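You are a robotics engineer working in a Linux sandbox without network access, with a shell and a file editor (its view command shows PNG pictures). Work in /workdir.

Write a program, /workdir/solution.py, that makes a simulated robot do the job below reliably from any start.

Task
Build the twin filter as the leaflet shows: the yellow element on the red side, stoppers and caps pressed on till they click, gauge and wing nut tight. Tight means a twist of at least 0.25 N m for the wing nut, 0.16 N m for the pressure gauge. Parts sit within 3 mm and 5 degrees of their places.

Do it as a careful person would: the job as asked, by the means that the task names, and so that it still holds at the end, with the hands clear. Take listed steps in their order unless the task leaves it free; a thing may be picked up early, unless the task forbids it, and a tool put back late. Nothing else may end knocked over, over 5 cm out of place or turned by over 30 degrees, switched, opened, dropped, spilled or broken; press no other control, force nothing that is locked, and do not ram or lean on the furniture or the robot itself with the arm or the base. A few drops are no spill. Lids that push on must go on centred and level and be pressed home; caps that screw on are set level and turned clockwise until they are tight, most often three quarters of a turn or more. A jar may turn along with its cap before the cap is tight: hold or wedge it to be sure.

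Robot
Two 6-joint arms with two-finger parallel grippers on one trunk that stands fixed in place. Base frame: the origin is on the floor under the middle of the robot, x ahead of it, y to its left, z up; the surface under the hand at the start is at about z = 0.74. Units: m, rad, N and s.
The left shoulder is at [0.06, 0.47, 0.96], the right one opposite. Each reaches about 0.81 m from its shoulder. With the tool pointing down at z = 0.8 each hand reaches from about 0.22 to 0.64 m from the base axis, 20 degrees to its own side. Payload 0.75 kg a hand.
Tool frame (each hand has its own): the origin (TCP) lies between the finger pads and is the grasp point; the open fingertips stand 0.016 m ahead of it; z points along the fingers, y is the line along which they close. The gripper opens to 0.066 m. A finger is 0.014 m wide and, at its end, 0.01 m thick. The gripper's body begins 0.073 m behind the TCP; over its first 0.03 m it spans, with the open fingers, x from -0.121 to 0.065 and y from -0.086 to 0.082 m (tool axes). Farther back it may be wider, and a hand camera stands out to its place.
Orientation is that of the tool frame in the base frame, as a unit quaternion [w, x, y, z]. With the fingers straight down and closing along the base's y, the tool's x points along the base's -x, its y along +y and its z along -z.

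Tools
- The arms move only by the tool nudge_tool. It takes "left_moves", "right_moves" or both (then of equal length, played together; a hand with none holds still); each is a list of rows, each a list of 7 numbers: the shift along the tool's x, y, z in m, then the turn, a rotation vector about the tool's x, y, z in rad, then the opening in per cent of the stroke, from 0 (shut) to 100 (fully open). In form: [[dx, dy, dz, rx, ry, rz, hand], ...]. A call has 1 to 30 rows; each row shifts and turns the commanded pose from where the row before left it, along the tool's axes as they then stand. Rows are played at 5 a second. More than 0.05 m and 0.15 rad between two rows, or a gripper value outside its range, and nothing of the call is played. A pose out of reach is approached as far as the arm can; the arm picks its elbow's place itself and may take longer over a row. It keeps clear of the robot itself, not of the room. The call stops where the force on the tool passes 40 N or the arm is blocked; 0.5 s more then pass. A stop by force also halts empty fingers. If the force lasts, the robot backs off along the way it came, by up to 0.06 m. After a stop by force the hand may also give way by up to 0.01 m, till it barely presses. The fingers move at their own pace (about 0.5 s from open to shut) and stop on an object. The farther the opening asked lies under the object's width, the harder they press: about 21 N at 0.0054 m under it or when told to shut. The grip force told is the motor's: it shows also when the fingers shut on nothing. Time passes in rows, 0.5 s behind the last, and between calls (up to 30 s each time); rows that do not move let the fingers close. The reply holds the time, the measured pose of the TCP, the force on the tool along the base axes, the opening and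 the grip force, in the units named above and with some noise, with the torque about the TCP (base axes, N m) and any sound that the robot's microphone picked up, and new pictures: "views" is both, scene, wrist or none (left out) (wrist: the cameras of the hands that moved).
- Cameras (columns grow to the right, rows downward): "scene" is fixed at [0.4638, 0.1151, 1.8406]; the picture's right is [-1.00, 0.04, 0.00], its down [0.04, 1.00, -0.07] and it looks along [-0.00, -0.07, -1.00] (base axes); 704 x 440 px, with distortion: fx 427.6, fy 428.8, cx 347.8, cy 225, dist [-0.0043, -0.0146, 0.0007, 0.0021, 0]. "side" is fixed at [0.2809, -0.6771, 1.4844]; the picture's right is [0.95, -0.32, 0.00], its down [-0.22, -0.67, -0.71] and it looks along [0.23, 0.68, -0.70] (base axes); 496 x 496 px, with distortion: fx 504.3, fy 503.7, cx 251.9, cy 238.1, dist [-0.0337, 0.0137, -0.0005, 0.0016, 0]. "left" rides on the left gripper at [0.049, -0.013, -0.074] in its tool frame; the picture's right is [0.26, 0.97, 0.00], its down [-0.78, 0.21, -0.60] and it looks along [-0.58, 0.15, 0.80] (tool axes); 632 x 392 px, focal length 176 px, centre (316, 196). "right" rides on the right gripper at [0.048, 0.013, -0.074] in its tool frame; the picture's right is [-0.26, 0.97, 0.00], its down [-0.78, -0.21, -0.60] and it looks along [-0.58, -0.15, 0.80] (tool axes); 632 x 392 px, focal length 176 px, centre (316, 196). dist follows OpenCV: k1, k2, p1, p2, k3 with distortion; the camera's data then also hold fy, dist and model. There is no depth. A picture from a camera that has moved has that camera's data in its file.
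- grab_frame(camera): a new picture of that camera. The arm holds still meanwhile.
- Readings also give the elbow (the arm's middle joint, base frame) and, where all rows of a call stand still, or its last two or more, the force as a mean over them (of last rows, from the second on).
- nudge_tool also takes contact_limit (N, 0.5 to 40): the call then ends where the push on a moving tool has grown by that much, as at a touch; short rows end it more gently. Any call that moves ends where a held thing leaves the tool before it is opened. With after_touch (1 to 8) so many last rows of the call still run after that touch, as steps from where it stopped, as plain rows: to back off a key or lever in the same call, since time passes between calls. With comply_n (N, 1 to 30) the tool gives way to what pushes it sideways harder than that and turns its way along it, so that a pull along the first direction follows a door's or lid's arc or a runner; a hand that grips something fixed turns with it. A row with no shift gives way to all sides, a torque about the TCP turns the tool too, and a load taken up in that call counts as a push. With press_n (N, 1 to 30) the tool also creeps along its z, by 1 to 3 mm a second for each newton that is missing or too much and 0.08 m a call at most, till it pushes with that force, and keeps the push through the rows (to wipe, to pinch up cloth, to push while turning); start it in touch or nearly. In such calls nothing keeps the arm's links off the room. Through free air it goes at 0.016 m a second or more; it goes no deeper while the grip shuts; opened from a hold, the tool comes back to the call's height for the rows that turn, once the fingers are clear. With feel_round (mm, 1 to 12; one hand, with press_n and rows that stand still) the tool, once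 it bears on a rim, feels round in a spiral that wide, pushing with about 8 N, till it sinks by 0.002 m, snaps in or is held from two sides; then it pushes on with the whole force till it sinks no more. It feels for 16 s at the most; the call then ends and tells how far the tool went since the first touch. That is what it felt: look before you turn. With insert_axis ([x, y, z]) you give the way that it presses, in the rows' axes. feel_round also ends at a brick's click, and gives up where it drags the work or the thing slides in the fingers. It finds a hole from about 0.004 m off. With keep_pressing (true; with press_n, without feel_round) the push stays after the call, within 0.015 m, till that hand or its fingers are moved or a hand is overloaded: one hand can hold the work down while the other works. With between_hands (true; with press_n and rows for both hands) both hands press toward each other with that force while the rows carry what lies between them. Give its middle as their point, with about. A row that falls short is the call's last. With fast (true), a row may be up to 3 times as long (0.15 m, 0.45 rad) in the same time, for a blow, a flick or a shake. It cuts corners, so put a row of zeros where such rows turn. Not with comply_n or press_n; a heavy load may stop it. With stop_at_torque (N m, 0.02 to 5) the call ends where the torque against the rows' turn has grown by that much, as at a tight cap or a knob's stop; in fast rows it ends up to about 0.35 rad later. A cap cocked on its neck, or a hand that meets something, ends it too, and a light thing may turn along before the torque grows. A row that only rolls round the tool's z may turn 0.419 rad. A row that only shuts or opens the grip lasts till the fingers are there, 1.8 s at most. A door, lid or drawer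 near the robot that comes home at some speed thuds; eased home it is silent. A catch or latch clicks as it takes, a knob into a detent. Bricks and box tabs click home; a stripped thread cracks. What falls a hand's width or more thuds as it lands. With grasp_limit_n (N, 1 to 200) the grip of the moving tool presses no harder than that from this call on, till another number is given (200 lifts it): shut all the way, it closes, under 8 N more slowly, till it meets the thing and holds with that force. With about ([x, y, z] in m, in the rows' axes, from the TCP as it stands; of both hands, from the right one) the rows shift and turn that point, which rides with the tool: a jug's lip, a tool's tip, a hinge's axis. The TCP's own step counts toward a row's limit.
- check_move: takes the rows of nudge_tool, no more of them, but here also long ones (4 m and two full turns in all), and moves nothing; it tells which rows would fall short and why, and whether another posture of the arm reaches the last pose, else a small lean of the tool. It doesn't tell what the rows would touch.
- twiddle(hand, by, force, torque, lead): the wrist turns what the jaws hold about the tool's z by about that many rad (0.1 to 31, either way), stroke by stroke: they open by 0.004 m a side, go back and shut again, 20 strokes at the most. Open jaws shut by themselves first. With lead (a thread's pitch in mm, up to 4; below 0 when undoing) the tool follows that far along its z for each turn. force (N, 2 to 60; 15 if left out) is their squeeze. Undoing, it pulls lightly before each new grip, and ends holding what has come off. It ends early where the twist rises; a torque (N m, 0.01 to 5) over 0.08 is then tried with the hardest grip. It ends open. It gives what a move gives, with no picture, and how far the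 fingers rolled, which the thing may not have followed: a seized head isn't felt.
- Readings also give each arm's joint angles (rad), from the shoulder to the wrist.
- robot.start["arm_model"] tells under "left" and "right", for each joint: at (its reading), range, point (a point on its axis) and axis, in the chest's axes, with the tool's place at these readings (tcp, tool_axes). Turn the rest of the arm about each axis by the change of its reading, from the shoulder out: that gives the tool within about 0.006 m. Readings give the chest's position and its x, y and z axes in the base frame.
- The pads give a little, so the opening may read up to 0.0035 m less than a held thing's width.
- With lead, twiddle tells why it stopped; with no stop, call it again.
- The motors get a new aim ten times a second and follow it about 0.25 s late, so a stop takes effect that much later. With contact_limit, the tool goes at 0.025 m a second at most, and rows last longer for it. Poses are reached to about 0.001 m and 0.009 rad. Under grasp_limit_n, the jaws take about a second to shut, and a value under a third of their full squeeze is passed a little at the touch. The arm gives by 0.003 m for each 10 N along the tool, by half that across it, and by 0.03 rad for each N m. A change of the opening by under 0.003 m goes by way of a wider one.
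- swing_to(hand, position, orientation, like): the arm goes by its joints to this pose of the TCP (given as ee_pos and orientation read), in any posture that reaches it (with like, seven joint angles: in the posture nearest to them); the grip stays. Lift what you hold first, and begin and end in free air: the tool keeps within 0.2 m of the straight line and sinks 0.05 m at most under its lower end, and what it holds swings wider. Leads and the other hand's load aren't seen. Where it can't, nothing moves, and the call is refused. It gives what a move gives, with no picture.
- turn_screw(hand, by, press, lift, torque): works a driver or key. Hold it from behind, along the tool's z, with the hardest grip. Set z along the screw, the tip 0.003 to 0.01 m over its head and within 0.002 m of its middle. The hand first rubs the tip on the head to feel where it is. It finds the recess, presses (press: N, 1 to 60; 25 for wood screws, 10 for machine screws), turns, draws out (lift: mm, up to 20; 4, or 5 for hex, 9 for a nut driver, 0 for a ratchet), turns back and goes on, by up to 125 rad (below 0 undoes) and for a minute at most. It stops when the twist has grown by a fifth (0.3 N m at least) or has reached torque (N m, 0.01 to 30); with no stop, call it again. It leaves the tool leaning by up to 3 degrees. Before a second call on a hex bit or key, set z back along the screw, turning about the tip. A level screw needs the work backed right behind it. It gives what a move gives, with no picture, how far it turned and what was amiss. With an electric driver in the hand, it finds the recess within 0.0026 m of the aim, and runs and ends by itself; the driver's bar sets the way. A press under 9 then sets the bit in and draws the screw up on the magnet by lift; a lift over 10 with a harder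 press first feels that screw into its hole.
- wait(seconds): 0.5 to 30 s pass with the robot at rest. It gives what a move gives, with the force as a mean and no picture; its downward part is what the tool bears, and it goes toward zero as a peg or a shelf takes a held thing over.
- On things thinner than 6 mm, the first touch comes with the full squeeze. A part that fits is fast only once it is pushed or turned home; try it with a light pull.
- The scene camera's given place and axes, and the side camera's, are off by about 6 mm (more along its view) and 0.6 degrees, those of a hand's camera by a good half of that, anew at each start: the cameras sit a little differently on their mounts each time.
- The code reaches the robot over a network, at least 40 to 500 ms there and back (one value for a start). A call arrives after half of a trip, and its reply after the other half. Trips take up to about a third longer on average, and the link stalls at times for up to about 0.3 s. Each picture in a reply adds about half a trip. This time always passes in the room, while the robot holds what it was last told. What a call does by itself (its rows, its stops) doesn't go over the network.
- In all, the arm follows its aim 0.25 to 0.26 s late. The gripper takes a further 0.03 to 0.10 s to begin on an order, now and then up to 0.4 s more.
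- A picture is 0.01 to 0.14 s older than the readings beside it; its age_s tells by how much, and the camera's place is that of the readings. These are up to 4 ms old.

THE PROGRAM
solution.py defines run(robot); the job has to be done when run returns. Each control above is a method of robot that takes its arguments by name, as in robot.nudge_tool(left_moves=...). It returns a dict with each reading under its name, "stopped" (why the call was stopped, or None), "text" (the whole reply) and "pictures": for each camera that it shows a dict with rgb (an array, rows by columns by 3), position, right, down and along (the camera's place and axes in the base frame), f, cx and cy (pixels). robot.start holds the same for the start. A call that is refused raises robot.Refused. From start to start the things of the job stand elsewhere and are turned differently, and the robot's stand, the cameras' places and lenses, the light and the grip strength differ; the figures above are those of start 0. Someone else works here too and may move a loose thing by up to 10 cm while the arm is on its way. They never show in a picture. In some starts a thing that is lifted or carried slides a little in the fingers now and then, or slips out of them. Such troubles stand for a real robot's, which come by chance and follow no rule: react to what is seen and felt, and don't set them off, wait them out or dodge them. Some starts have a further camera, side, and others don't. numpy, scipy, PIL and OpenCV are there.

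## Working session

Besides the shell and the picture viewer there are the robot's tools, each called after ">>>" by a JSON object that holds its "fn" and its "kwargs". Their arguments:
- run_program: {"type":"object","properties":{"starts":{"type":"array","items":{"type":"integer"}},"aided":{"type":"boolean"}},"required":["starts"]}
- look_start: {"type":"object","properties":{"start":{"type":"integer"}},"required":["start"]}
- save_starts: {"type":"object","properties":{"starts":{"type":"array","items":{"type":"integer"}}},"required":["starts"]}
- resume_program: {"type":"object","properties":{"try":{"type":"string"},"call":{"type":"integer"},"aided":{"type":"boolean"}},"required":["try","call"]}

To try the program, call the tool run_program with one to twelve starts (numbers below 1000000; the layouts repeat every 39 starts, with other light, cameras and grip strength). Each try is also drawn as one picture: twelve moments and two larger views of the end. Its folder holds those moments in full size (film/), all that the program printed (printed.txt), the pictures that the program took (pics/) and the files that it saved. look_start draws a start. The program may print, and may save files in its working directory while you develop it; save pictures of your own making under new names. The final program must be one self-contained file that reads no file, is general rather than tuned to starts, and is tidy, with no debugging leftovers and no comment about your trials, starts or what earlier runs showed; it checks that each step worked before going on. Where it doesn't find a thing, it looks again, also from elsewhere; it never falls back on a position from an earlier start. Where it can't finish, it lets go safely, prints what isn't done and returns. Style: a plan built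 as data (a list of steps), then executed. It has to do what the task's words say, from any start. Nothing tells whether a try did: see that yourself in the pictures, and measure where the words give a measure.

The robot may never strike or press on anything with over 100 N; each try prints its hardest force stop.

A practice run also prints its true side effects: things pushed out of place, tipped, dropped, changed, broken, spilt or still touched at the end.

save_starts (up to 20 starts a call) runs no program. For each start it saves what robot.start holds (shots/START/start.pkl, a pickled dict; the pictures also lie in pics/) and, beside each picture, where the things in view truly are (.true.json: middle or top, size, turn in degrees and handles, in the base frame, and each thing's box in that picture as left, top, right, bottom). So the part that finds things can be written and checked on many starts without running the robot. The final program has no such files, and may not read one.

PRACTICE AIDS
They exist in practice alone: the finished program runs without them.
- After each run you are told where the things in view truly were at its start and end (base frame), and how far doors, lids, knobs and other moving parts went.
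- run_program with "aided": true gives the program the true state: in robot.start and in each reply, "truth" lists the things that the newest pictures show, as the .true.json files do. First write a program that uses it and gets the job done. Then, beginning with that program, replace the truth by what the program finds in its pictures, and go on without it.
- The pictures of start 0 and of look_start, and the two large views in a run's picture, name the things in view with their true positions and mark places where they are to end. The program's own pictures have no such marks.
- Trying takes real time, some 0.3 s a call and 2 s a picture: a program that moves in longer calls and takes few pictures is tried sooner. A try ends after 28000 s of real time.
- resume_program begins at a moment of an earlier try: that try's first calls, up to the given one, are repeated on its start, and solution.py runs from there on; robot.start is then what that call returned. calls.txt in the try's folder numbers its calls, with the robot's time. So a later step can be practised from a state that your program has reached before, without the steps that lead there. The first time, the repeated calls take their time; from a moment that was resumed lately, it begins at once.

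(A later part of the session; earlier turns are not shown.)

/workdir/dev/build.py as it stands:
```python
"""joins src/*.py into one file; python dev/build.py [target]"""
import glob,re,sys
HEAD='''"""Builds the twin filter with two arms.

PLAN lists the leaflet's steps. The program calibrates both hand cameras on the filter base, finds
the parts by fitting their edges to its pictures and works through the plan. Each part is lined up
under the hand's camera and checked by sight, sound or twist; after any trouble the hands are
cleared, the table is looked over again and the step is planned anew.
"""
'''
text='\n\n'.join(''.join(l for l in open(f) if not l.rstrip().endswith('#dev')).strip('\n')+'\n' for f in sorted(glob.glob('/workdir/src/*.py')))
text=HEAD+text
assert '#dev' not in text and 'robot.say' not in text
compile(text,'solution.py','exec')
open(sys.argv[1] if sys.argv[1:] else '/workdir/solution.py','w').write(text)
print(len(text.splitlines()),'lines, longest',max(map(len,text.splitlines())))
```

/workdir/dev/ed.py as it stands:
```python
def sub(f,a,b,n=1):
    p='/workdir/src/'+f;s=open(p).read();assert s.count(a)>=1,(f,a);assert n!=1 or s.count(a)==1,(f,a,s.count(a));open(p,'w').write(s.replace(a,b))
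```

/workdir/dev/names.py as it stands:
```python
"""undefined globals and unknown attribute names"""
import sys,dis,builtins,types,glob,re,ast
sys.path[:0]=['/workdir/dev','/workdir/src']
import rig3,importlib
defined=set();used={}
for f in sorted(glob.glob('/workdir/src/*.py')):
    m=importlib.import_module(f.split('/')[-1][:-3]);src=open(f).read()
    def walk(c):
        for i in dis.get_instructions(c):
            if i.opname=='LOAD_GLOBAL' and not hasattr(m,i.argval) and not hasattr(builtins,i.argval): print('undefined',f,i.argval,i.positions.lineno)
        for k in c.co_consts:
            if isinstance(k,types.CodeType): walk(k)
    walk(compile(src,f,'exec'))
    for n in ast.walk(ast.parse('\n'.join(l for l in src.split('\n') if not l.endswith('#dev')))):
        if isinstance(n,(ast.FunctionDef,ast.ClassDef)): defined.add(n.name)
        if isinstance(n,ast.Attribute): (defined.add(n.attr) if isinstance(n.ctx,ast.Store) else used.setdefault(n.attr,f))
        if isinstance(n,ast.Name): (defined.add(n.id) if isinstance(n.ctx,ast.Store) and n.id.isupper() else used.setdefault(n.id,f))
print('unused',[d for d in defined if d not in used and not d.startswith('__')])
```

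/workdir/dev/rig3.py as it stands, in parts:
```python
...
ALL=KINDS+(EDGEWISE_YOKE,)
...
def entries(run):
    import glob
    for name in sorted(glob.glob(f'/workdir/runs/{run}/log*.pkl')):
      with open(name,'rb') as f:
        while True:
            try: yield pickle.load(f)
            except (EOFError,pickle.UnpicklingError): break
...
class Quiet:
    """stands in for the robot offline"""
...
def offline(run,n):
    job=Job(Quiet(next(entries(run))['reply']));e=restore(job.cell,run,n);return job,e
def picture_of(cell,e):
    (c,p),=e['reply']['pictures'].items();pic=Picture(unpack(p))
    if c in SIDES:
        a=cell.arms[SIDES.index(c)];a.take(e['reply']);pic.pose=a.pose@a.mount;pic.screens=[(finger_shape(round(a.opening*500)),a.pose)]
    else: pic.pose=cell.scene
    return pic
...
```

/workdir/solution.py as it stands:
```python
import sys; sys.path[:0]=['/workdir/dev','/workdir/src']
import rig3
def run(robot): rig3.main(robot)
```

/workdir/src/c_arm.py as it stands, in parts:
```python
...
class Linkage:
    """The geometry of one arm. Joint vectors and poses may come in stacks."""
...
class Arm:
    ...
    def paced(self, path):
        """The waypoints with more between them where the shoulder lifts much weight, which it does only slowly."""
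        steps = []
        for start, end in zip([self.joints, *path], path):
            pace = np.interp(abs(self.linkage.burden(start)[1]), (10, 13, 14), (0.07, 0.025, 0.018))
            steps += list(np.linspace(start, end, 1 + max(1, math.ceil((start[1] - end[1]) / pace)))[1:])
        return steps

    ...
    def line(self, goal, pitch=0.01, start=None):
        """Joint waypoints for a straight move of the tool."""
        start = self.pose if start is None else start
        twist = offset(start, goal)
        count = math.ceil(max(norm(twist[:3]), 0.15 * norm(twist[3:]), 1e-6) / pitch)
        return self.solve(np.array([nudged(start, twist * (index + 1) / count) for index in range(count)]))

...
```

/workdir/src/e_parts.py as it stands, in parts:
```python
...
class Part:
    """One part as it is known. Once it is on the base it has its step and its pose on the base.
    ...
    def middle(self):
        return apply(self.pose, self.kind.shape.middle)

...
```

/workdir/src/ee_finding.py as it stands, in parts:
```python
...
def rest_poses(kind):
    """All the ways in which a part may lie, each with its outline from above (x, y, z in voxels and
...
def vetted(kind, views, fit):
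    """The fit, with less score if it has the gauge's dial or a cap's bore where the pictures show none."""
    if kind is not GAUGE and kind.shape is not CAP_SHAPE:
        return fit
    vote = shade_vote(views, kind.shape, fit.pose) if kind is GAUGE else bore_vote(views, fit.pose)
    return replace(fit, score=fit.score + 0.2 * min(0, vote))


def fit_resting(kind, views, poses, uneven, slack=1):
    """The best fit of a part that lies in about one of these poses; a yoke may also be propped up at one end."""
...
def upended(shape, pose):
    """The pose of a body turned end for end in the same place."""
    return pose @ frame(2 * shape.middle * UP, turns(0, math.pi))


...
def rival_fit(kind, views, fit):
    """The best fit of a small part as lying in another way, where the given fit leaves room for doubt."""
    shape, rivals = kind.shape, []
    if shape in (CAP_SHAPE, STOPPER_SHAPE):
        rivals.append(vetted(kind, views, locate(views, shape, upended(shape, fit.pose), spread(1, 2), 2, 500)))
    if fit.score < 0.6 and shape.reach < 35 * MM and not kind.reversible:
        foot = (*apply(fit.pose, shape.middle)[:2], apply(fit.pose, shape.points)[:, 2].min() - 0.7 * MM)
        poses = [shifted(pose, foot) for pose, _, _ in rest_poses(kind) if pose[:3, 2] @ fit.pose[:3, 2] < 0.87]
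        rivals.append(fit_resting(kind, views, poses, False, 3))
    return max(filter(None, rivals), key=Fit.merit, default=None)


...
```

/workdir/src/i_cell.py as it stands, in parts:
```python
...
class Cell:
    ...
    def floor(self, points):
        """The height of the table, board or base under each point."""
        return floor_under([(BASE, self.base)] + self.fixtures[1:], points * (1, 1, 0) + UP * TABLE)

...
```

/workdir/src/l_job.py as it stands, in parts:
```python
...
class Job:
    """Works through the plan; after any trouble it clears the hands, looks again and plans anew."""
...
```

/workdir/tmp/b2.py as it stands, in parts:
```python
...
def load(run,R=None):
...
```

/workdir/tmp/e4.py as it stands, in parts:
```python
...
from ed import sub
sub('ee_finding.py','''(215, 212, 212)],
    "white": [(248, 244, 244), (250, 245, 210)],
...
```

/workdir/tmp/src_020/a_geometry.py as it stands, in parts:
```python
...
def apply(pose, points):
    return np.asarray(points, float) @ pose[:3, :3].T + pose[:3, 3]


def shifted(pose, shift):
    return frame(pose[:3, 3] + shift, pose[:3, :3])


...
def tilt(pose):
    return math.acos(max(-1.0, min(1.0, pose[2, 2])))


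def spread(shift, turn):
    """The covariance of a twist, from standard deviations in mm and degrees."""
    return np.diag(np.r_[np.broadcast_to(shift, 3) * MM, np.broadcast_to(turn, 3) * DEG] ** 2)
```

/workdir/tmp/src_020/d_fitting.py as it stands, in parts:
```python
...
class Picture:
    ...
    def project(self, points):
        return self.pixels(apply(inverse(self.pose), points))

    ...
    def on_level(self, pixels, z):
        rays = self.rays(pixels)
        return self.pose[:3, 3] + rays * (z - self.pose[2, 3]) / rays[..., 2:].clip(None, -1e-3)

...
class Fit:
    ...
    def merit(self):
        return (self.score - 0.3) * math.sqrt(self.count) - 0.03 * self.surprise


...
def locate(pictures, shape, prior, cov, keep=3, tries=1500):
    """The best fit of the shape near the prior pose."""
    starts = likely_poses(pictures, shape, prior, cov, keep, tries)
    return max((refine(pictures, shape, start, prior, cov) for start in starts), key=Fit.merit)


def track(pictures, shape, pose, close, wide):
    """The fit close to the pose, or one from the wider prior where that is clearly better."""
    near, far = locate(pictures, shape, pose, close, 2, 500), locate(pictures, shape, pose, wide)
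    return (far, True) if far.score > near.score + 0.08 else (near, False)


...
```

```bash
cd /workdir; cat > tmp/c5.py <<'E'
import sys; sys.path[:0]=['/workdir/dev']
from rig3 import *
S=pickle.load(open('/workdir/tmp/sights.pkl','rb'))
job=Job(Quiet(next(entries('022_start54'))['reply']));cell=job.cell
def new_rival(kind, views, fit, floor):
    shape, rivals = kind.shape, []
    if shape in (CAP_SHAPE, STOPPER_SHAPE):
        rivals.append(vetted(kind, views, locate(views, shape, upended(shape, fit.pose), spread(1, 2), 2, 500)))
    if fit.score < (0.6 if fit.pose[2, 2] > 0.8 else 0.8) and shape.reach < 35 * MM and not kind.reversible:
        pixel = views[0].project(apply(fit.pose, shape.middle)[None])
        poses = [shifted(pose, views[0].on_level(pixel, floor + apply(pose, shape.middle)[2])[0] * (1, 1, 0) + UP * floor)
                 for pose, _, _ in rest_poses(kind) if pose[:3, 2] @ fit.pose[:3, 2] < 0.87]
        rivals.append(fit_resting(kind, views, poses, False, 3))
    return max(filter(None, rivals), key=Fit.merit, default=None)
for run,n,s,i,P,e,fix in S:
    x=e['ctx'];cell.fixtures=[((LEAFLET,*BOARDS)[j],T) for j,T in fix];cell.base=x['base']
    cell.parts=[Part(ALL[k],Q,cov,None if st is None else PLAN[st],*r) for k,Q,cov,st,*r in x['parts']]
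    for a in cell.arms:
        d=x[a.side];a.offsets,a.mount,a.linkage=d['off'],d['mount'],Linkage(d['root']);a.part=None
    pic=picture_of(cell,e);part=cell.parts[i];shape=part.kind.shape
    views=cell.views([pic],shape,part.pose);close=part.cov + spread((1.2, 1.2, 0.3), (0.2, 0.2, 0.1))
    wide = close + spread((4, 4, 2), (5, 5, 0.1 if part.kind.round and math.sin(tilt(part.pose)) < 0.3 else 5))
    fit=vetted(part.kind,views,track(views,shape,part.pose,close,wide)[0])
    old=rival_fit(part.kind,views,fit);new=new_rival(part.kind,views,fit,cell.floor(apply(fit.pose,shape.middle)[None])[0])
    w=lambda r:bool(r) and r.merit()>1.15*fit.merit()+.3
    f=lambda r:'-' if not r else '%.2f m%.1f t%.0f'%(r.score,r.merit(),tilt(r.pose)/DEG)
    if w(old) or w(new) or (new and new.merit()>.8*fit.merit()): print(run,n,part.kind.name,'fit',f(fit),'| old',f(old),w(old),'| new',f(new),w(new))
E
time python tmp/c5.py 2>&1 | head -40
```

```text
018_start45 82 pressure gauge fit 0.50 m1.9 t53 | old 0.66 m4.1 t178 True | new 0.73 m5.1 t178 True
018_start45 84 pressure gauge fit 0.44 m1.3 t53 | old 0.70 m4.5 t178 True | new 0.66 m3.9 t178 True
018_start45 138 pressure gauge fit 0.35 m-0.0 t176 | old 0.37 m0.5 t88 True | new 0.36 m0.3 t50 True
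018_start45 168 pressure gauge fit 0.40 m0.7 t174 | old 0.36 m0.5 t48 False | new 0.37 m0.6 t49 False
018_start45 170 pressure gauge fit 0.35 m0.1 t175 | old 0.33 m0.2 t48 False | new 0.38 m0.8 t1 True
018_start45 201 pressure gauge fit 0.49 m0.7 t178 | old 0.38 m0.6 t91 False | new 0.43 m1.0 t49 False
018_start45 385 pressure gauge fit 0.57 m2.1 t170 | old 0.69 m3.3 t1 True | new 0.64 m1.9 t2 False
018_start45 484 pressure gauge fit 0.37 m0.4 t177 | old 0.30 m-0.1 t48 False | new 0.35 m0.5 t1 False
018_start78 776 green stopper fit 0.49 m2.3 t0 | old 0.49 m2.3 t179 False | new 0.49 m2.3 t178 False
019_start20 594 blue port cap fit 0.56 m2.2 t88 | old 0.59 m2.8 t94 True | new 0.59 m2.8 t94 True
019_start20 596 blue port cap fit 0.57 m2.5 t88 | old 0.55 m2.5 t94 False | new 0.55 m2.5 t94 False
019_start20 617 blue port cap fit 0.62 m3.0 t90 | old 0.64 m3.4 t89 False | new 0.64 m3.4 t89 False
019_start20 619 blue port cap fit 0.63 m3.1 t90 | old 0.66 m3.6 t90 False | new 0.66 m3.6 t90 False
019_start20 863 green stopper fit 0.58 m3.5 t1 | old 0.59 m3.5 t177 False | new 0.59 m3.5 t178 False
019_start20 865 green stopper fit 0.53 m2.8 t1 | old 0.51 m2.3 t177 False | new 0.51 m2.3 t177 False
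019_start20 897 green stopper fit 0.56 m3.1 t2 | old 0.58 m3.2 t178 False | new 0.58 m3.2 t178 False
019_start20 899 green stopper fit 0.56 m3.1 t2 | old 0.54 m2.6 t179 False | new 0.54 m2.6 t179 False
019_start21 546 green stopper fit 0.54 m3.0 t0 | old 0.51 m2.5 t178 False | new 0.51 m2.5 t178 False
019_start21 615 green stopper fit 0.52 m2.7 t2 | old 0.55 m3.0 t179 False | new 0.55 m3.0 t179 False
019_start21 617 green stopper fit 0.49 m2.3 t1 | old 0.47 m2.0 t178 False | new 0.48 m2.0 t178 False
019_start23 215 blue port cap fit 0.42 m1.1 t2 | old 0.61 m3.1 t89 True | new 0.61 m3.0 t88 True
019_start23 220 blue port cap fit 0.74 m4.4 t88 | old 0.73 m4.1 t91 False | new 0.73 m4.1 t91 False
019_start23 222 blue port cap fit 0.73 m4.3 t88 | old 0.73 m4.0 t92 False | new 0.73 m4.0 t92 False
019_start25 741 green stopper fit 0.57 m3.3 t1 | old 0.59 m3.5 t178 False | new 0.59 m3.5 t178 False
021_start102 540 green stopper fit 0.56 m3.2 t7 | old 0.57 m3.0 t174 False | new 0.57 m3.0 t174 False
021_start146 591 green stopper fit 0.55 m3.1 t2 | old 0.53 m2.7 t177 False | new 0.53 m2.7 t178 False
021_start57 634 green stopper fit 0.55 m3.2 t1 | old 0.57 m3.3 t177 False | new 0.57 m3.3 t177 False
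021_start57 636 green stopper fit 0.55 m3.0 t0 | old 0.50 m2.3 t178 False | new 0.50 m2.4 t178 False
021_start73 533 green stopper fit 0.51 m2.6 t1 | old 0.53 m2.7 t178 False | new 0.53 m2.7 t178 False
021_start73 535 green stopper fit 0.50 m2.5 t1 | old 0.50 m2.2 t178 False | new 0.50 m2.2 t178 False
022_start51 668 green stopper fit 0.48 m2.1 t2 | old 0.47 m2.0 t177 False | new 0.47 m2.0 t177 False
022_start54 571 green stopper fit 0.58 m3.1 t1 | old 0.60 m3.1 t177 False | new 0.61 m3.3 t177 False
022_start54 832 wing nut fit 0.62 m3.6 t179 | old - False | new 0.73 m5.5 t0 True
022_start59 547 green stopper fit 0.57 m3.3 t1 | old 0.55 m3.1 t178 False | new 0.55 m3.1 t178 False
022_start59 574 green stopper fit 0.56 m3.2 t1 | old 0.60 m3.6 t178 False | new 0.60 m3.6 t178 False
022_start59 576 green stopper fit 0.54 m2.8 t2 | old 0.54 m2.7 t179 False | new 0.53 m2.5 t179 False
022_start60 545 green stopper fit 0.57 m3.4 t1 | old 0.57 m3.2 t176 False | new 0.57 m3.2 t176 False
022_start65 527 green stopper fit 0.56 m3.3 t1 | old 0.58 m3.4 t177 False | new 0.58 m3.4 t177 False
022_start66 599 green stopper fit 0.54 m2.9 t0 | old 0.55 m2.9 t176 False | new 0.55 m2.9 t176 False
real	1m12.841s
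user	1m11.616s
sys	0m0.836s
```

```bash
cd /workdir/dev; python - <<'E'
from ed import sub
sub('ee_finding.py','''    if fit.score < 0.6 and shape.reach < 35 * MM and not kind.reversible:
        foot = (*apply(fit.pose, shape.middle)[:2], apply(fit.pose, shape.points)[:, 2].min() - 0.7 * MM)
        poses = [shifted(pose, foot) for pose, _, _ in rest_poses(kind) if pose[:3, 2] @ fit.pose[:3, 2] < 0.87]
        rivals.append(fit_resting(kind, views, poses, False, 3))''','''    if fit.score < (0.6 if fit.pose[2, 2] > 0.8 else 0.8) and shape.reach < 35 * MM and not kind.reversible:
        pixel, foot = views[0].project(apply(fit.pose, shape.middle)[None]), apply(fit.pose, shape.points)[:, 2].min()
        poses = [pose for pose, _, _ in rest_poses(kind) if pose[:3, 2] @ fit.pose[:3, 2] < 0.87]
        middles = [apply(pose, shape.middle) for pose in poses]
        poses = [shifted(pose, views[0].on_level(pixel, foot + middle[2])[0] - middle) for pose, middle in zip(poses, middles)]
        rivals.append(fit_resting(kind, views, poses, False, 3))''')
E
cd ..; sed -i 's/^for run,n,s,i,P,e,fix in S:/for run,n,s,i,P,e,fix in [x for x in S if ALL[x[5]["ctx"]["parts"][x[3]][0]] is not STOPPER or x[4][2,2]<.8]:/; s/old=rival_fit/old=rival_fit/' tmp/c5.py; python tmp/c5.py | head -30
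```

```text
018_start45 82 pressure gauge fit 0.50 m1.9 t53 | old 0.66 m4.2 t178 True | new 0.73 m5.1 t178 True
018_start45 84 pressure gauge fit 0.44 m1.3 t53 | old 0.70 m4.4 t178 True | new 0.66 m3.9 t178 True
018_start45 138 pressure gauge fit 0.35 m-0.0 t176 | old 0.34 m0.2 t50 False | new 0.36 m0.3 t50 True
018_start45 168 pressure gauge fit 0.40 m0.7 t174 | old 0.34 m0.4 t48 False | new 0.37 m0.6 t49 False
018_start45 170 pressure gauge fit 0.35 m0.1 t175 | old 0.39 m0.7 t48 True | new 0.38 m0.8 t1 True
018_start45 201 pressure gauge fit 0.49 m0.7 t178 | old 0.44 m1.2 t49 True | new 0.43 m1.0 t49 False
018_start45 385 pressure gauge fit 0.57 m2.1 t170 | old 0.69 m3.1 t1 True | new 0.64 m1.9 t2 False
018_start45 484 pressure gauge fit 0.37 m0.4 t177 | old 0.31 m0.0 t1 False | new 0.35 m0.5 t1 False
019_start20 594 blue port cap fit 0.56 m2.2 t88 | old 0.59 m2.8 t94 True | new 0.59 m2.8 t94 True
019_start20 596 blue port cap fit 0.57 m2.5 t88 | old 0.56 m2.5 t92 False | new 0.55 m2.5 t94 False
019_start20 617 blue port cap fit 0.62 m3.0 t90 | old 0.64 m3.5 t89 False | new 0.64 m3.4 t89 False
019_start20 619 blue port cap fit 0.63 m3.1 t90 | old 0.66 m3.6 t90 False | new 0.66 m3.6 t90 False
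019_start23 215 blue port cap fit 0.42 m1.1 t2 | old 0.62 m3.2 t89 True | new 0.61 m3.0 t88 True
019_start23 220 blue port cap fit 0.74 m4.4 t88 | old 0.73 m4.1 t91 False | new 0.73 m4.1 t91 False
019_start23 222 blue port cap fit 0.73 m4.3 t88 | old 0.73 m4.0 t92 False | new 0.73 m4.0 t92 False
022_start54 832 wing nut fit 0.62 m3.6 t179 | old 0.66 m4.6 t1 True | new 0.73 m5.5 t0 True
022_start54 834 wing nut fit 0.39 m0.5 t178 | old 0.43 m1.5 t90 True | new 0.34 m0.4 t90 False
```

```bash
cd /workdir; python dev/names.py | tail -5; python dev/build.py; awk 'length>130' solution.py | head; wc -l solution.py; python -c "import ast;ast.parse(open('solution.py').read())"; grep -n "say\|#dev\|\.log(" solution.py | head; cp solution.py tmp/built_025.py; rm -rf tmp/src_025; cp -r src tmp/src_025; df -h /workdir | tail -1
```

```text
unused []
2693 lines, longest 130
2693 solution.py
1759:                merits = np.log(known + details).mean(1) - 0.015 * np.abs(stands - arm.joints).max(1)
1927:        With stay it is one near the hand; where grasps have missed before, chance has a say. A lying
/dev/vda        252G   11G   71G  13% /
```

>>> {"fn": "run_program", "kwargs": {"starts": [200,201,202,203,204,205,206,207,208,209,210,211]}}

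```text
start 200: the simulator could not run this start; take another

start 201: the simulator could not run this start; take another

start 202: the program ran to its end; ended at 3158 s after 1177 calls; force stops 0; side effects: none; picture: runs/025_start202/film.png
truly, at the start (base frame, m): filter base middle [0.401, -0.085, 0.832], turned -90.0 degrees; seal ring middle [0.548, -0.016, 0.742], turned 67.0 degrees; yellow filter element middle [0.526, -0.121, 0.777], turned 135.0 degrees; polished tube middle [0.58, 0.129, 0.797], turned 84.0 degrees; tube lid middle [0.542, -0.368, 0.755], turned -93.0 degrees; seal ring middle [0.636, -0.072, 0.742], turned -147.0 degrees; white filter element middle [0.452, 0.317, 0.777], turned 149.0 degrees; polished tube middle [0.535, -0.218, 0.797], turned 123.0 degrees; tube lid middle [0.711, -0.403, 0.755], turned -154.0 degrees; blue yoke middle [0.4, -0.261, 0.755], turned -13.0 degrees; green stopper middle [0.506, 0.211, 0.753], turned -153.0 degrees; red port cap middle [0.486, 0.067, 0.749], turned -2.0 degrees; green stopper middle [0.359, 0.171, 0.762], turned -33.0 degrees; blue port cap middle [0.543, -0.475, 0.749], turned 108.0 degrees; wing nut middle [0.397, -0.369, 0.762], turned -121.0 degrees; pressure gauge middle [0.286, -0.366, 0.757], turned -141.0 degrees
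truly, at the end (base frame, m): filter base middle [0.396, -0.086, 0.832], turned -90.0 degrees; seal ring middle [0.414, -0.027, 0.772], turned -11.0 degrees; yellow filter element middle [0.414, -0.027, 0.824], turned 149.0 degrees; polished tube middle [0.414, -0.144, 0.832], turned 158.0 degrees; tube lid middle [0.415, -0.028, 0.897], turned -79.0 degrees; seal ring middle [0.414, -0.143, 0.772], turned -55.0 degrees; white filter element middle [0.413, -0.144, 0.824], turned -119.0 degrees; polished tube middle [0.414, -0.028, 0.832], turned 153.0 degrees; tube lid middle [0.414, -0.143, 0.897], turned -65.0 degrees; blue yoke middle [0.415, -0.085, 0.908], turned -90.0 degrees; green stopper middle [0.413, -0.144, 0.865], turned -67.0 degrees; red port cap middle [0.36, -0.003, 0.782], turned -60.0 degrees; green stopper middle [0.414, -0.027, 0.865], turned 65.0 degrees; blue port cap middle [0.359, -0.167, 0.782], turned 139.0 degrees; wing nut middle [0.414, -0.086, 0.927], turned -86.0 degrees; pressure gauge middle [0.36, -0.085, 0.792], turned 54.0 degrees
Trying again: the polished tube is not where it was.
The twin filter is built.

start 203: the simulator could not run this start; take another

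start 204: the simulator could not run this start; take another

start 205: the program ran to its end; ended at 3390 s after 1184 calls; force stops 0; side effects: none; picture: runs/025_start205/film.png
truly, at the start (base frame, m): filter base middle [0.375, 0.026, 0.832], turned -90.0 degrees; seal ring middle [0.252, 0.348, 0.748], turned 31.0 degrees; yellow filter element middle [0.509, 0.032, 0.777], turned 28.0 degrees; polished tube middle [0.441, -0.169, 0.797], turned 109.0 degrees; tube lid middle [0.45, -0.267, 0.755], turned -166.0 degrees; seal ring middle [0.389, 0.247, 0.754], turned -14.0 degrees; white filter element middle [0.532, 0.294, 0.777], turned -166.0 degrees; polished tube middle [0.502, -0.07, 0.797], turned -12.0 degrees; tube lid middle [0.626, -0.188, 0.755], turned 121.0 degrees; blue yoke middle [0.348, -0.319, 0.762], turned -88.0 degrees; green stopper middle [0.527, 0.179, 0.753], turned -147.0 degrees; red port cap middle [0.518, -0.316, 0.749], turned 43.0 degrees; green stopper middle [0.523, 0.389, 0.753], turned 33.0 degrees; blue port cap middle [0.513, -0.148, 0.749], turned -109.0 degrees; wing nut middle [0.255, 0.051, 0.753], turned -158.0 degrees; pressure gauge middle [0.251, -0.047, 0.757], turned -122.0 degrees
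truly, at the end (base frame, m): filter base middle [0.366, 0.033, 0.832], turned -91.0 degrees; seal ring middle [0.383, -0.025, 0.772], turned -98.0 degrees; yellow filter element middle [0.384, 0.091, 0.824], turned -2.0 degrees; polished tube middle [0.383, -0.025, 0.832], turned 136.0 degrees; tube lid middle [0.385, 0.091, 0.897], turned 134.0 degrees; seal ring middle [0.384, 0.091, 0.772], turned 54.0 degrees; white filter element middle [0.383, -0.025, 0.824], turned 149.0 degrees; polished tube middle [0.385, 0.091, 0.832], turned 3.0 degrees; tube lid middle [0.383, -0.025, 0.897], turned 150.0 degrees; blue yoke middle [0.385, 0.032, 0.908], turned 89.0 degrees; red port cap middle [0.33, 0.115, 0.782], turned 14.0 degrees; green stopper middle [0.384, 0.091, 0.865], turned -12.0 degrees; blue port cap middle [0.329, -0.049, 0.782], turned -170.0 degrees; wing nut middle [0.384, 0.033, 0.927], turned 173.0 degrees; pressure gauge middle [0.33, 0.033, 0.792], turned 72.0 degrees
Trying again: the seal ring cannot be fitted as it is held.
The twin filter is built.

start 206: the program ran to its end; ended at 3365 s after 1197 calls; force stops 0; side effects: none; picture: runs/025_start206/film.png
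truly, at the start (base frame, m): filter base middle [0.375, -0.011, 0.832], turned -86.0 degrees; seal ring middle [0.299, 0.358, 0.742], turned 49.0 degrees; yellow filter element middle [0.585, 0.209, 0.777], turned -158.0 degrees; polished tube middle [0.625, 0.113, 0.797], turned 155.0 degrees; tube lid middle [0.562, -0.175, 0.755], turned 82.0 degrees; seal ring middle [0.44, 0.388, 0.742], turned 29.0 degrees; white filter element middle [0.481, 0.247, 0.777], turned 8.0 degrees; polished tube middle [0.634, 0.002, 0.797], turned -120.0 degrees; tube lid middle [0.523, -0.085, 0.755], turned -90.0 degrees; blue yoke middle [0.412, -0.321, 0.763], turned 103.0 degrees; green stopper middle [0.561, 0.337, 0.753], turned -69.0 degrees; red port cap middle [0.608, -0.062, 0.749], turned 175.0 degrees; green stopper middle [0.489, 0.157, 0.753], turned -46.0 degrees; blue port cap middle [0.498, 0.054, 0.749], turned 15.0 degrees; wing nut middle [0.525, -0.317, 0.753], turned -76.0 degrees; pressure gauge middle [0.584, -0.256, 0.757], turned -23.0 degrees
truly, at the end (base frame, m): filter base middle [0.366, -0.015, 0.832], turned -86.0 degrees; seal ring middle [0.388, -0.071, 0.772], turned -18.0 degrees; yellow filter element middle [0.381, 0.044, 0.824], turned 176.0 degrees; polished tube middle [0.381, 0.045, 0.832], turned 132.0 degrees; tube lid middle [0.381, 0.045, 0.897], turned 116.0 degrees; seal ring middle [0.38, 0.044, 0.772], turned 94.0 degrees; white filter element middle [0.388, -0.071, 0.824], turned 132.0 degrees; polished tube middle [0.388, -0.071, 0.832], turned -31.0 degrees; tube lid middle [0.388, -0.071, 0.897], turned -86.0 degrees; blue yoke middle [0.384, -0.013, 0.908], turned -86.0 degrees; green stopper middle [0.381, 0.044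, 0.865], turned -121.0 degrees; red port cap middle [0.325, 0.065, 0.782], turned 143.0 degrees; green stopper middle [0.388, -0.071, 0.865], turned -57.0 degrees; blue port cap middle [0.336, -0.099, 0.782], turned -27.0 degrees; wing nut middle [0.384, -0.014, 0.927], turned -32.0 degrees; pressure gauge middle [0.33, -0.017, 0.792], turned -64.0 degrees
Trying again: the polished tube is not where it was.
The twin filter is built.

start 207: the program ran to its end; ended at 5059 s after 1401 calls; force stops 4, the hardest at 40 N; side effects: none; picture: runs/025_start207/film.png
truly, at the start (base frame, m): filter base middle [0.416, 0.094, 0.832], turned -88.0 degrees; seal ring middle [0.487, 0.312, 0.742], turned 90.0 degrees; yellow filter element middle [0.535, 0.429, 0.777], turned 19.0 degrees; polished tube middle [0.286, 0.049, 0.797], turned 130.0 degrees; tube lid middle [0.561, -0.169, 0.755], turned 156.0 degrees; seal ring middle [0.403, 0.482, 0.742], turned 31.0 degrees; white filter element middle [0.61, 0.209, 0.777], turned -151.0 degrees; polished tube middle [0.572, 0.299, 0.797], turned -8.0 degrees; tube lid middle [0.566, 0.028, 0.755], turned 43.0 degrees; blue yoke middle [0.33, -0.083, 0.755], turned -165.0 degrees; green stopper middle [0.325, 0.473, 0.753], turned -59.0 degrees; red port cap middle [0.557, 0.209, 0.749], turned -107.0 degrees; green stopper middle [0.27, 0.363, 0.754], turned -83.0 degrees; blue port cap middle [0.351, -0.34, 0.749], turned -173.0 degrees; wing nut middle [0.445, -0.302, 0.753], turned 49.0 degrees; pressure gauge middle [0.317, -0.182, 0.766], turned 148.0 degrees
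truly, at the end (base frame, m): filter base middle [0.41, 0.098, 0.832], turned -89.0 degrees; seal ring middle [0.429, 0.04, 0.772], turned 85.0 degrees; yellow filter element middle [0.428, 0.156, 0.824], turned -41.0 degrees; polished tube middle [0.285, 0.048, 0.797], turned 130.0 degrees; tube lid middle [0.561, -0.169, 0.755], turned 156.0 degrees; seal ring middle [0.428, 0.156, 0.772], turned -7.0 degrees; white filter element middle [0.429, 0.04, 0.824], turned 76.0 degrees; polished tube middle [0.572, 0.299, 0.797], turned -8.0 degrees; tube lid middle [0.566, 0.028, 0.755], turned 43.0 degrees; blue yoke middle [0.33, -0.083, 0.755], turned -165.0 degrees; green stopper middle [0.428, 0.156, 0.865], turned -108.0 degrees; red port cap middle [0.373, 0.179, 0.782], turned 11.0 degrees; green stopper middle [0.429, 0.04, 0.865], turned -19.0 degrees; blue port cap middle [0.375, 0.016, 0.782], turned -7.0 degrees; wing nut middle [0.445, -0.302, 0.753], turned 49.0 degrees; pressure gauge middle [0.374, 0.098, 0.792], turned -14.0 degrees
Trying again: the blue port cap does not go on.
Trying again: the left arm was stopped: stopped in row 3 (left hand): the held thing left the tool; the commanded pose is now the measured one.
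Trying again: the green stopper does not click.
Standing back: the left arm does not get where it is sent.
Standing back: the left arm does not get where it is sent.
Standing back: the left arm was stopped: stopped in row 5 (left hand): the force on the tool passed its limit at 40 N (the readings are from after the stop); the commanded pose is now the measured one.
Standing back: the left arm was stopped: stopped in row 7 (left hand): the force on the tool passed its limit at 40 N (the readings are from after the stop); the commanded pose is now the measured one.
Trying again: the green stopper is not where it was.
Standing back: the left arm was stopped: stopped in row 25 (left hand): the force on the tool passed its limit at 40 N (the readings are from after the stop); the commanded pose is now the measured one.
Trying again: the green stopper is not where it was.
Trying again: the left arm was stopped: stopped in row 3 (left hand): the force on the tool passed its limit at 40 N (the readings are from after the stop); the commanded pose is now the measured one.
Standing back: the left arm does not get where it is sent.
Standing back: the left arm does not get where it is sent.
Standing back: the left arm does not get where it is sent.
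Standing back: the left arm does not get where it is sent.
Trying again: no green stopper is in sight.
Trying again: no green stopper is in sight.
Trying again: the green stopper is not where it was.
Trying again: the green stopper is not where it was.
Trying again: the green stopper is not where it was.
Trying again: the green stopper is not where it was.
Trying again: no green stopper is in sight.
Trying again: the green stopper is not where it was.
Trying again: the green stopper is not where it was.
Not done: press a stopper into the white element.
Not done: set a tube on the red side.
Not done: set a tube on the blue side.
Not done: put a lid on the red side.
Not done: put a lid on the blue side.
Not done: lay the yoke over the rod and the lids.
Not done: screw on the wing nut.

start 208: the simulator could not run this start; take another

start 209: the program ran to its end; ended at 3918 s after 1409 calls; force stops 0; side effects: none; picture: runs/025_start209/film.png
truly, at the start (base frame, m): filter base middle [0.338, -0.021, 0.832], turned -84.0 degrees; seal ring middle [0.439, 0.261, 0.752], turned 53.0 degrees; yellow filter element middle [0.478, -0.006, 0.777], turned -177.0 degrees; polished tube middle [0.631, -0.091, 0.797], turned 89.0 degrees; tube lid middle [0.498, -0.34, 0.755], turned 65.0 degrees; seal ring middle [0.302, 0.349, 0.742], turned 33.0 degrees; white filter element middle [0.576, 0.327, 0.777], turned 0.0 degrees; polished tube middle [0.523, -0.098, 0.797], turned 16.0 degrees; tube lid middle [0.611, -0.255, 0.755], turned -8.0 degrees; blue yoke middle [0.341, -0.332, 0.763], turned -21.0 degrees; green stopper middle [0.479, 0.357, 0.753], turned 61.0 degrees; red port cap middle [0.625, 0.036, 0.749], turned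 -7.0 degrees; green stopper middle [0.604, 0.156, 0.753], turned 157.0 degrees; blue port cap middle [0.639, -0.18, 0.749], turned -94.0 degrees; wing nut middle [0.532, -0.179, 0.753], turned 160.0 degrees; pressure gauge middle [0.462, -0.236, 0.757], turned 172.0 degrees
truly, at the end (base frame, m): filter base middle [0.333, -0.022, 0.832], turned -85.0 degrees; seal ring middle [0.346, 0.038, 0.772], turned 35.0 degrees; yellow filter element middle [0.345, 0.037, 0.824], turned -173.0 degrees; polished tube middle [0.356, -0.078, 0.832], turned 167.0 degrees; tube lid middle [0.346, 0.038, 0.897], turned 70.0 degrees; seal ring middle [0.356, -0.078, 0.772], turned -148.0 degrees; white filter element middle [0.356, -0.078, 0.824], turned 21.0 degrees; polished tube middle [0.346, 0.038, 0.832], turned 50.0 degrees; tube lid middle [0.356, -0.077, 0.897], turned 27.0 degrees; blue yoke middle [0.351, -0.02, 0.908], turned -85.0 degrees; green stopper middle [0.345, 0.037, 0.865], turned 22.0 degrees; red port cap middle [0.29, 0.057, 0.782], turned 63.0 degrees; green stopper middle [0.356, -0.078, 0.865], turned 121.0 degrees; blue port cap middle [0.304, -0.106, 0.782], turned 33.0 degrees; wing nut middle [0.35, -0.02, 0.927], turned -88.0 degrees; pressure gauge middle [0.297, -0.025, 0.792], turned -83.0 degrees
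Trying again: the seal ring cannot be fitted as it is held.
Trying again: the seal ring cannot be fitted as it is held.
Trying again: the jaws did not close on the blue yoke.
Trying again: the jaws did not close on the wing nut.
The twin filter is built.

start 210: the simulator could not run this start; take another

start 211: the simulator could not run this start; take another
```

```bash
cd /workdir; free -m; ls runs/025_start200 runs/025_start207 2>&1 | head -30; cat runs/025_start200/printed.txt 2>/dev/null | head; tail -3 runs/025_start200/calls.txt 2>/dev/null; dmesg 2>/dev/null | tail -5; ls -la --time-style=full-iso runs | grep 025_; ps aux --sort=-rss | head -5 | cut -c1-150
```

```text
               total        used        free      shared  buff/cache   available
Mem:            3987         350        3675          13         170        3637
Swap:              0           0           0
runs/025_start200:
pics
printed.txt
solution.py

runs/025_start207:
calls.txt
film
film.png
pics
printed.txt
solution.py
drwxr-xr-x   4 agent agent 4096 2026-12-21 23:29:44.957736056 +0000 025_start200
drwxr-xr-x   4 agent agent 4096 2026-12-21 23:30:11.585737131 +0000 025_start201
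drwxr-xr-x   4 agent agent 4096 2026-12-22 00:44:16.841916699 +0000 025_start202
drwxr-xr-x   4 agent agent 4096 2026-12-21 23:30:13.157737195 +0000 025_start203
drwxr-xr-x   4 agent agent 4096 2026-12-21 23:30:16.185737317 +0000 025_start204
drwxr-xr-x   4 agent agent 4096 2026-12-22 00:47:22.693924207 +0000 025_start205
drwxr-xr-x   4 agent agent 4096 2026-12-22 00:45:41.273920110 +0000 025_start206
drwxr-xr-x   4 agent agent 4096 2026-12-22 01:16:28.181994716 +0000 025_start207
drwxr-xr-x   4 agent agent 4096 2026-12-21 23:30:38.021738199 +0000 025_start208
drwxr-xr-x   4 agent agent 4096 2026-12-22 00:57:08.561947873 +0000 025_start209
drwxr-xr-x   4 agent agent 4096 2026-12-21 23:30:38.893738235 +0000 025_start210
drwxr-xr-x   4 agent agent 4096 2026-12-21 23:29:46.689736126 +0000 025_start211
USER       PID %CPU %MEM    VSZ   RSS TTY      STAT START   TIME COMMAND
root         1  1.2  0.3  68736 14300 ?        S<Ll Dec21   6:33 /process_api --firecracker-init --addr 0.0.0.0:2024 --max-ws-buffer-size 32768 --bloc
agent    29941  0.0  0.1   7112  4216 ?        R    01:17   0:00 ps aux --sort=-rss
agent    29943  0.0  0.0   7696  3320 ?        S    01:17   0:00 cut -c1-150
```

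View /workdir/runs/025_start207/film.png

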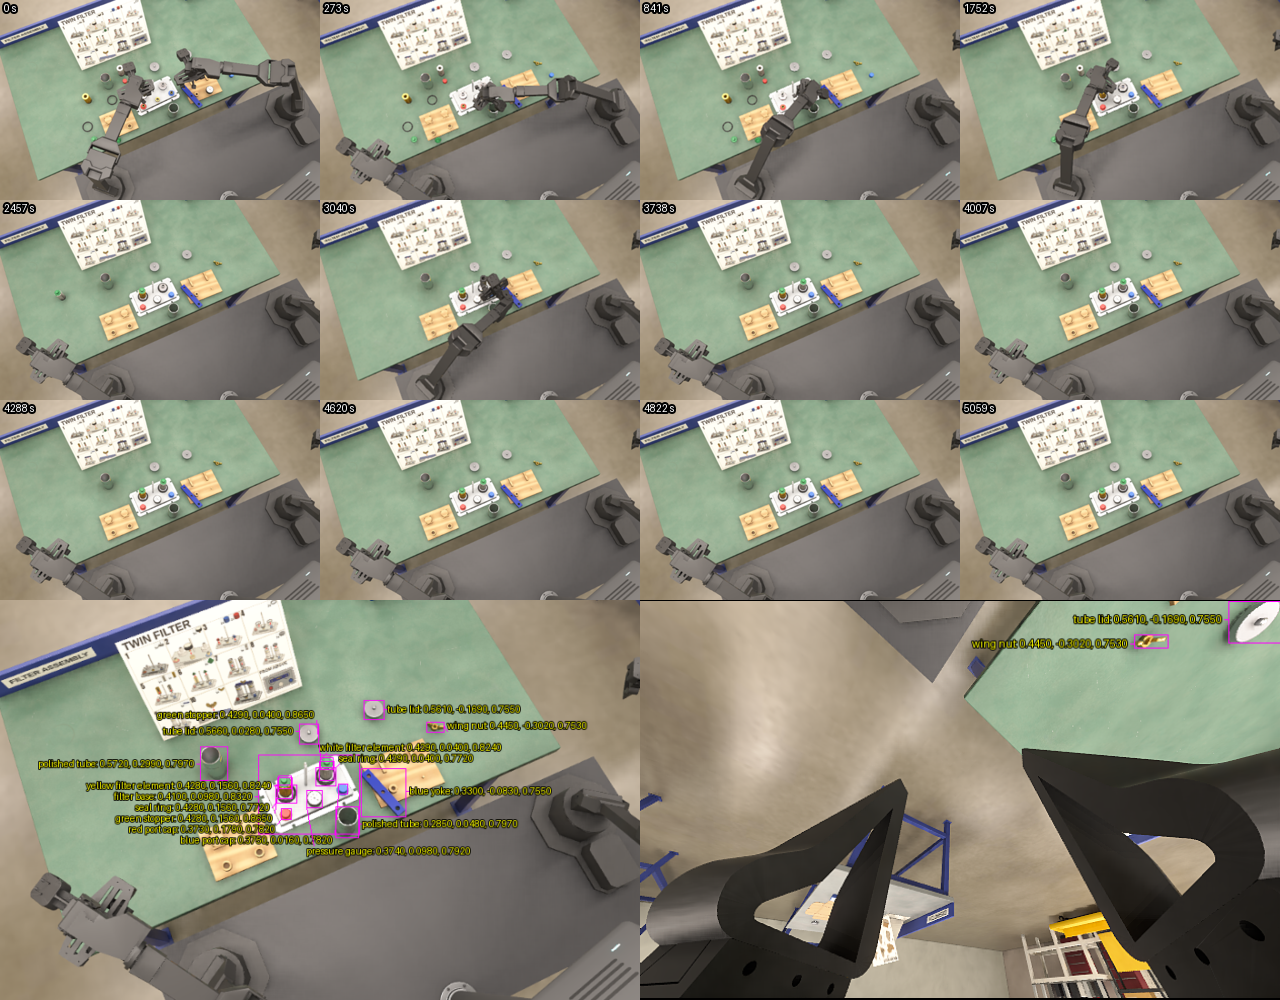

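```bash
cd /workdir; for s in 200 201 203 204 208 210 211; do echo $s $(ls runs/025_start$s/pics | wc -l) $(wc -c < runs/025_start$s/printed.txt); done; head -3 runs/025_start207/calls.txt | cut -c1-250; wc -l runs/025_start207/calls.txt; grep -n -i "stop\|heard" runs/025_start207/calls.txt | cut -c1-200 | head -20; ls runs/025_start207/pics | wc -l;  ls runs/025_start207/pics | tail -5
```

```text
200 58 0
201 58 0
203 58 0
204 58 0
208 58 0
210 58 0
211 58 0
1 6.2 s nudge_tool
2 13.0 s nudge_tool
3 14.8 s nudge_tool
1401 runs/025_start207/calls.txt
790
986_left.png
996_scene.json
996_scene.png
998_left.json
998_left.png
```

```bash
cd /workdir; grep -h "END cpu" runs/022_*/log.txt | head -12; for r in runs/020_* runs/022_start5[146] runs/025_start20[2569]; do echo $r $(awk 'NR==10||NR==40||NR==70||NR==80||NR==200||NR==400||NR==800{printf "%s:%s ",$1,$2} END{print $1,$2}' $r/calls.txt); done; head -30 solution.py; ls -la --time-style=full-iso runs/022_start54/ | head -20; ls -la --time-style=full-iso runs/025_start202/pics | awk '{print $7,$9}' | sort | awk 'NR%60==4' | head -12
```

```text
[1304 2427s] END cpu 190 rss 408
[1142 2404s] END cpu 245 rss 403
[1133 2326s] END cpu 170 rss 376
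[1409 2841s] END cpu 223 rss 404
[1125 2428s] END cpu 217 rss 407
[1114 2192s] END cpu 176 rss 402
[1313 2360s] END cpu 209 rss 410
[1243 2533s] END cpu 179 rss 405
[1115 2150s] END cpu 169 rss 412
[1078 2265s] END cpu 161 rss 406
[1155 2135s] END cpu 190 rss 411
[1263 2293s] END cpu 198 rss 409
runs/020_start69 10:41.0 40:130.7 70:222.7 80:238.4 200:445.9 400:784.1 800:1504.1 1269 2459.1
runs/020_start70 10:38.7 40:129.2 70:217.5 80:236.9 200:418.7 400:744.0 800:1458.2 1167 2141.4
runs/022_start51 10:41.1 40:131.5 70:236.2 80:257.0 200:454.5 400:756.0 800:1471.5 1304 2427.2
runs/022_start54 10:46.3 40:147.9 70:253.8 80:275.5 200:487.2 400:851.0 800:1611.2 1142 2403.8
runs/022_start56 10:45.8 40:142.4 70:247.7 80:261.9 200:487.4 400:837.5 800:1627.7 1133 2326.2
runs/025_start202 10:39.1 40:132.0 70:214.9 80:244.8 200:530.9 400:1047.6 800:2137.5 1177 3158.0
runs/025_start205 10:39.6 40:136.9 70:223.2 80:252.4 200:561.8 400:1115.6 800:2257.5 1184 3390.4
runs/025_start206 10:38.7 40:133.7 70:222.7 80:257.0 200:557.8 400:1084.2 800:2228.1 1197 3364.8
runs/025_start209 10:42.1 40:134.3 70:229.0 80:255.2 200:553.0 400:1059.7 800:2152.9 1409 3917.6
"""Builds the twin filter with two arms.

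PLAN lists the leaflet's steps. The program calibrates both hand cameras on the filter base, finds
the parts by fitting their edges to its pictures and works through the plan. Each part is lined up
under the hand's camera and checked by sight, sound or twist; after any trouble the hands are
cleared, the table is looked over again and the step is planned anew.
"""
import math
from copy import copy
from dataclasses import dataclass, replace
from functools import lru_cache
from itertools import chain, combinations

import cv2
import numpy as np
from scipy.sparse.csgraph import dijkstra
from scipy.spatial import ConvexHull
from scipy.spatial.transform import Rotation

MM = 0.001
DEG = math.pi / 180
UP = np.array([0.0, 0.0, 1.0])
TABLE = 0.74
SIDES = ("left", "right")


# ---------------------------------------------------------------- rigid motions

def rot(vector):
    return cv2.Rodrigues(np.asarray(vector, float).reshape(3, 1))[0]
total 97720
drwxr-xr-x   4 agent agent     4096 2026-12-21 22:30:59.869593659 +0000 .
drwxr-xr-x 123 agent agent     4096 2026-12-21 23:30:39.633738264 +0000 ..
-rw-r--r--   1 agent agent    26947 1970-01-01 00:00:00.000000000 +0000 calls.txt
drwxr-xr-x   2 agent agent     4096 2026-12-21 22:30:59.473593643 +0000 film
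-rw-r--r--   1 agent agent  1556399 1970-01-01 00:00:00.000000000 +0000 film.png
-rw-r--r--   1 agent agent 33044725 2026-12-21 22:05:01.509530708 +0000 log.pkl
-rw-r--r--   1 agent agent    66472 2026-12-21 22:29:59.073591203 +0000 log.txt
-rw-r--r--   1 agent agent 33254211 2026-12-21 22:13:23.969551005 +0000 log00382.pkl
-rw-r--r--   1 agent agent 31964962 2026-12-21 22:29:59.069591203 +0000 log00706.pkl
drwxr-xr-x   2 agent agent    20480 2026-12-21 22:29:25.771311332 +0000 pics
-rw-r--r--   1 agent agent      171 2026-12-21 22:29:59.073591203 +0000 printed.txt
-rw-r--r--   1 agent agent      102 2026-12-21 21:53:03.132387956 +0000 solution.py
-rw-r--r--   1 agent agent    82058 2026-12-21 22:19:32.511903894 +0000 state.pkl
00:00:00.000000000 000_right.json
00:00:00.000000000 098_right.json
00:00:00.000000000 337_left.json
00:00:00.000000000 464_right.json
00:00:00.000000000 579_scene.json
00:00:00.000000000 698_right.json
00:00:00.000000000 793_right.json
00:00:00.000000000 902_right.json
```

```bash
cd /workdir; for r in runs/022_start56 runs/025_start202; do echo $r; awk 'NR>=60&&NR<=150{printf "%.1f%s ", $2-p, ($4=="grab_frame"?"g":"")} {p=$2}' $r/calls.txt; echo; done; python - <<'E'
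import sys; sys.path[:0]=['/workdir/dev']
from rig3 import *
job,e=offline('022_start56',150);arm=job.cell.arms[0]
path=arm.line(shifted(arm.pose,UP*.05))
t=time.process_time();p=arm.paced(path);print(len(path),len(p),time.process_time()-t)
print(len(arm.paced([arm.joints])))
E
```

```text
runs/022_start56
1.0 1.8 1.4 1.8 1.3 1.6 1.2 2.2 1.0 7.6 4.8 1.0 1.8 1.0 1.9 1.0 1.9 1.0 1.8 1.4 1.4 1.4 2.6 2.4 2.0 1.3 1.6 1.3 6.1 1.0 1.8 1.4 1.6 1.1 2.4 2.4 2.4 1.8 1.4 1.5 1.4 5.2 1.0 1.9 1.4 1.6 1.2 2.6 2.4 2.4 1.9 1.4 1.4 1.3 5.3 0.9 2.0 1.4 1.5 1.2 2.6 2.4 2.4 2.0 1.4 1.5 1.4 5.2 1.0 1.9 1.3 1.6 1.2 2.6 2.4 2.4 1.9 1.4 1.6 1.8 5.2 1.0 1.9 1.3 1.6 1.2 1.8 1.8 1.6 1.6 1.5 
runs/025_start202
0.8 6.7 1.7 0.1g 3.8 1.6 5.5 1.7 4.0 2.2 2.0 2.3 1.8 2.6 1.7 9.2 3.8 1.5 2.9 1.5 2.6 1.6 2.6 1.5 2.6 2.0 1.9 1.9 3.2 2.9 3.1 3.1 2.0 1.9 1.8 6.1 1.5 2.6 1.8 2.1 1.8 3.1 2.9 3.2 2.9 1.9 2.2 1.9 6.2 1.4 2.5 1.9 2.1 1.7 3.1 2.9 3.1 3.1 1.9 2.1 1.8 6.2 1.4 2.4 1.9 2.1 1.7 2.4 2.1 2.1 2.1 2.2 2.3 2.1 2.2 2.3 2.1 2.2 2.1 1.9 2.1 3.8 6.2 1.5 2.7 2.0 2.1 1.7 2.4 2.1 2.2 
6 6 0.0017932609999999904
1
```

```bash
cd /workdir; ls runs/025_start207/pics | grep png | sed 's/.png//' | sort -n | awk -F_ '$1>=640 && $1<=1090{printf "%s%s ",$1,substr($2,1,1)}'; echo; awk '$1%20==0&&$1>=640{printf "%s:%d ",$1,$2}' runs/025_start207/calls.txt; cat runs/025_start207/pics/986_left.json | head -c 700
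```

```text
640l 648l 650l 652l 654l 668l 672s 674l 676l 683l 685l 687l 689l 691l 693l 695l 710l 713s 715l 717l 725l 727l 729l 731l 743s 745l 747l 754l 757l 759l 761l 763l 765l 770l 772l 777l 779l 781l 787l 789l 791l 793l 798l 800l 802l 813s 815l 817l 821l 825r 827r 830r 832s 835l 837l 844l 846l 848l 850l 852l 854l 856l 858l 890s 892l 909s 912l 914l 918l 921r 923r 925r 928s 932l 935s 938l 940l 942l 945r 947r 949r 952s 954l 957l 961l 965r 967r 969r 971s 973l 975l 984l 986l 996s 998l 1000l 1007l 1010l 1012l 1014l 1016l 1018l 1020l 1022l 1025l 1027l 1029l 1031l 1033l 1035l 1037l 1040l 1042l 1044l 1046l 1048l 1050l 1053l 1056l 1058l 1060l 1062l 1064l 1066l 1068l 1071l 1073l 1075l 1077l 1079l 1081l 1083l 1086l 1088l 1090l 
640:1836 660:1894 680:1947 700:2013 720:2060 740:2107 760:2179 780:2259 800:2317 820:2372 840:2435 860:2525 880:2633 900:2753 920:2843 940:2906 960:2963 980:3015 1000:3069 1020:3122 1040:3181 1060:3243 1080:3355 1100:3464 1120:3520 1140:3585 1160:3702 1180:3819 1200:3928 1220:4042 1240:4155 1260:4263 1280:4372 1300:4489 1320:4604 1340:4712 1360:4822 1380:4922 1400:5051 {"position": [0.4018, 0.5409, 0.8595], "right": [-0.1288, 0.986, -0.1058], "down": [0.7213, 0.1663, 0.6724], "along": [0.6806, 0.0102, -0.7326], "f": 176.5, "cx": 316.0, "cy": 196.0, "age_s": 0.05}
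```

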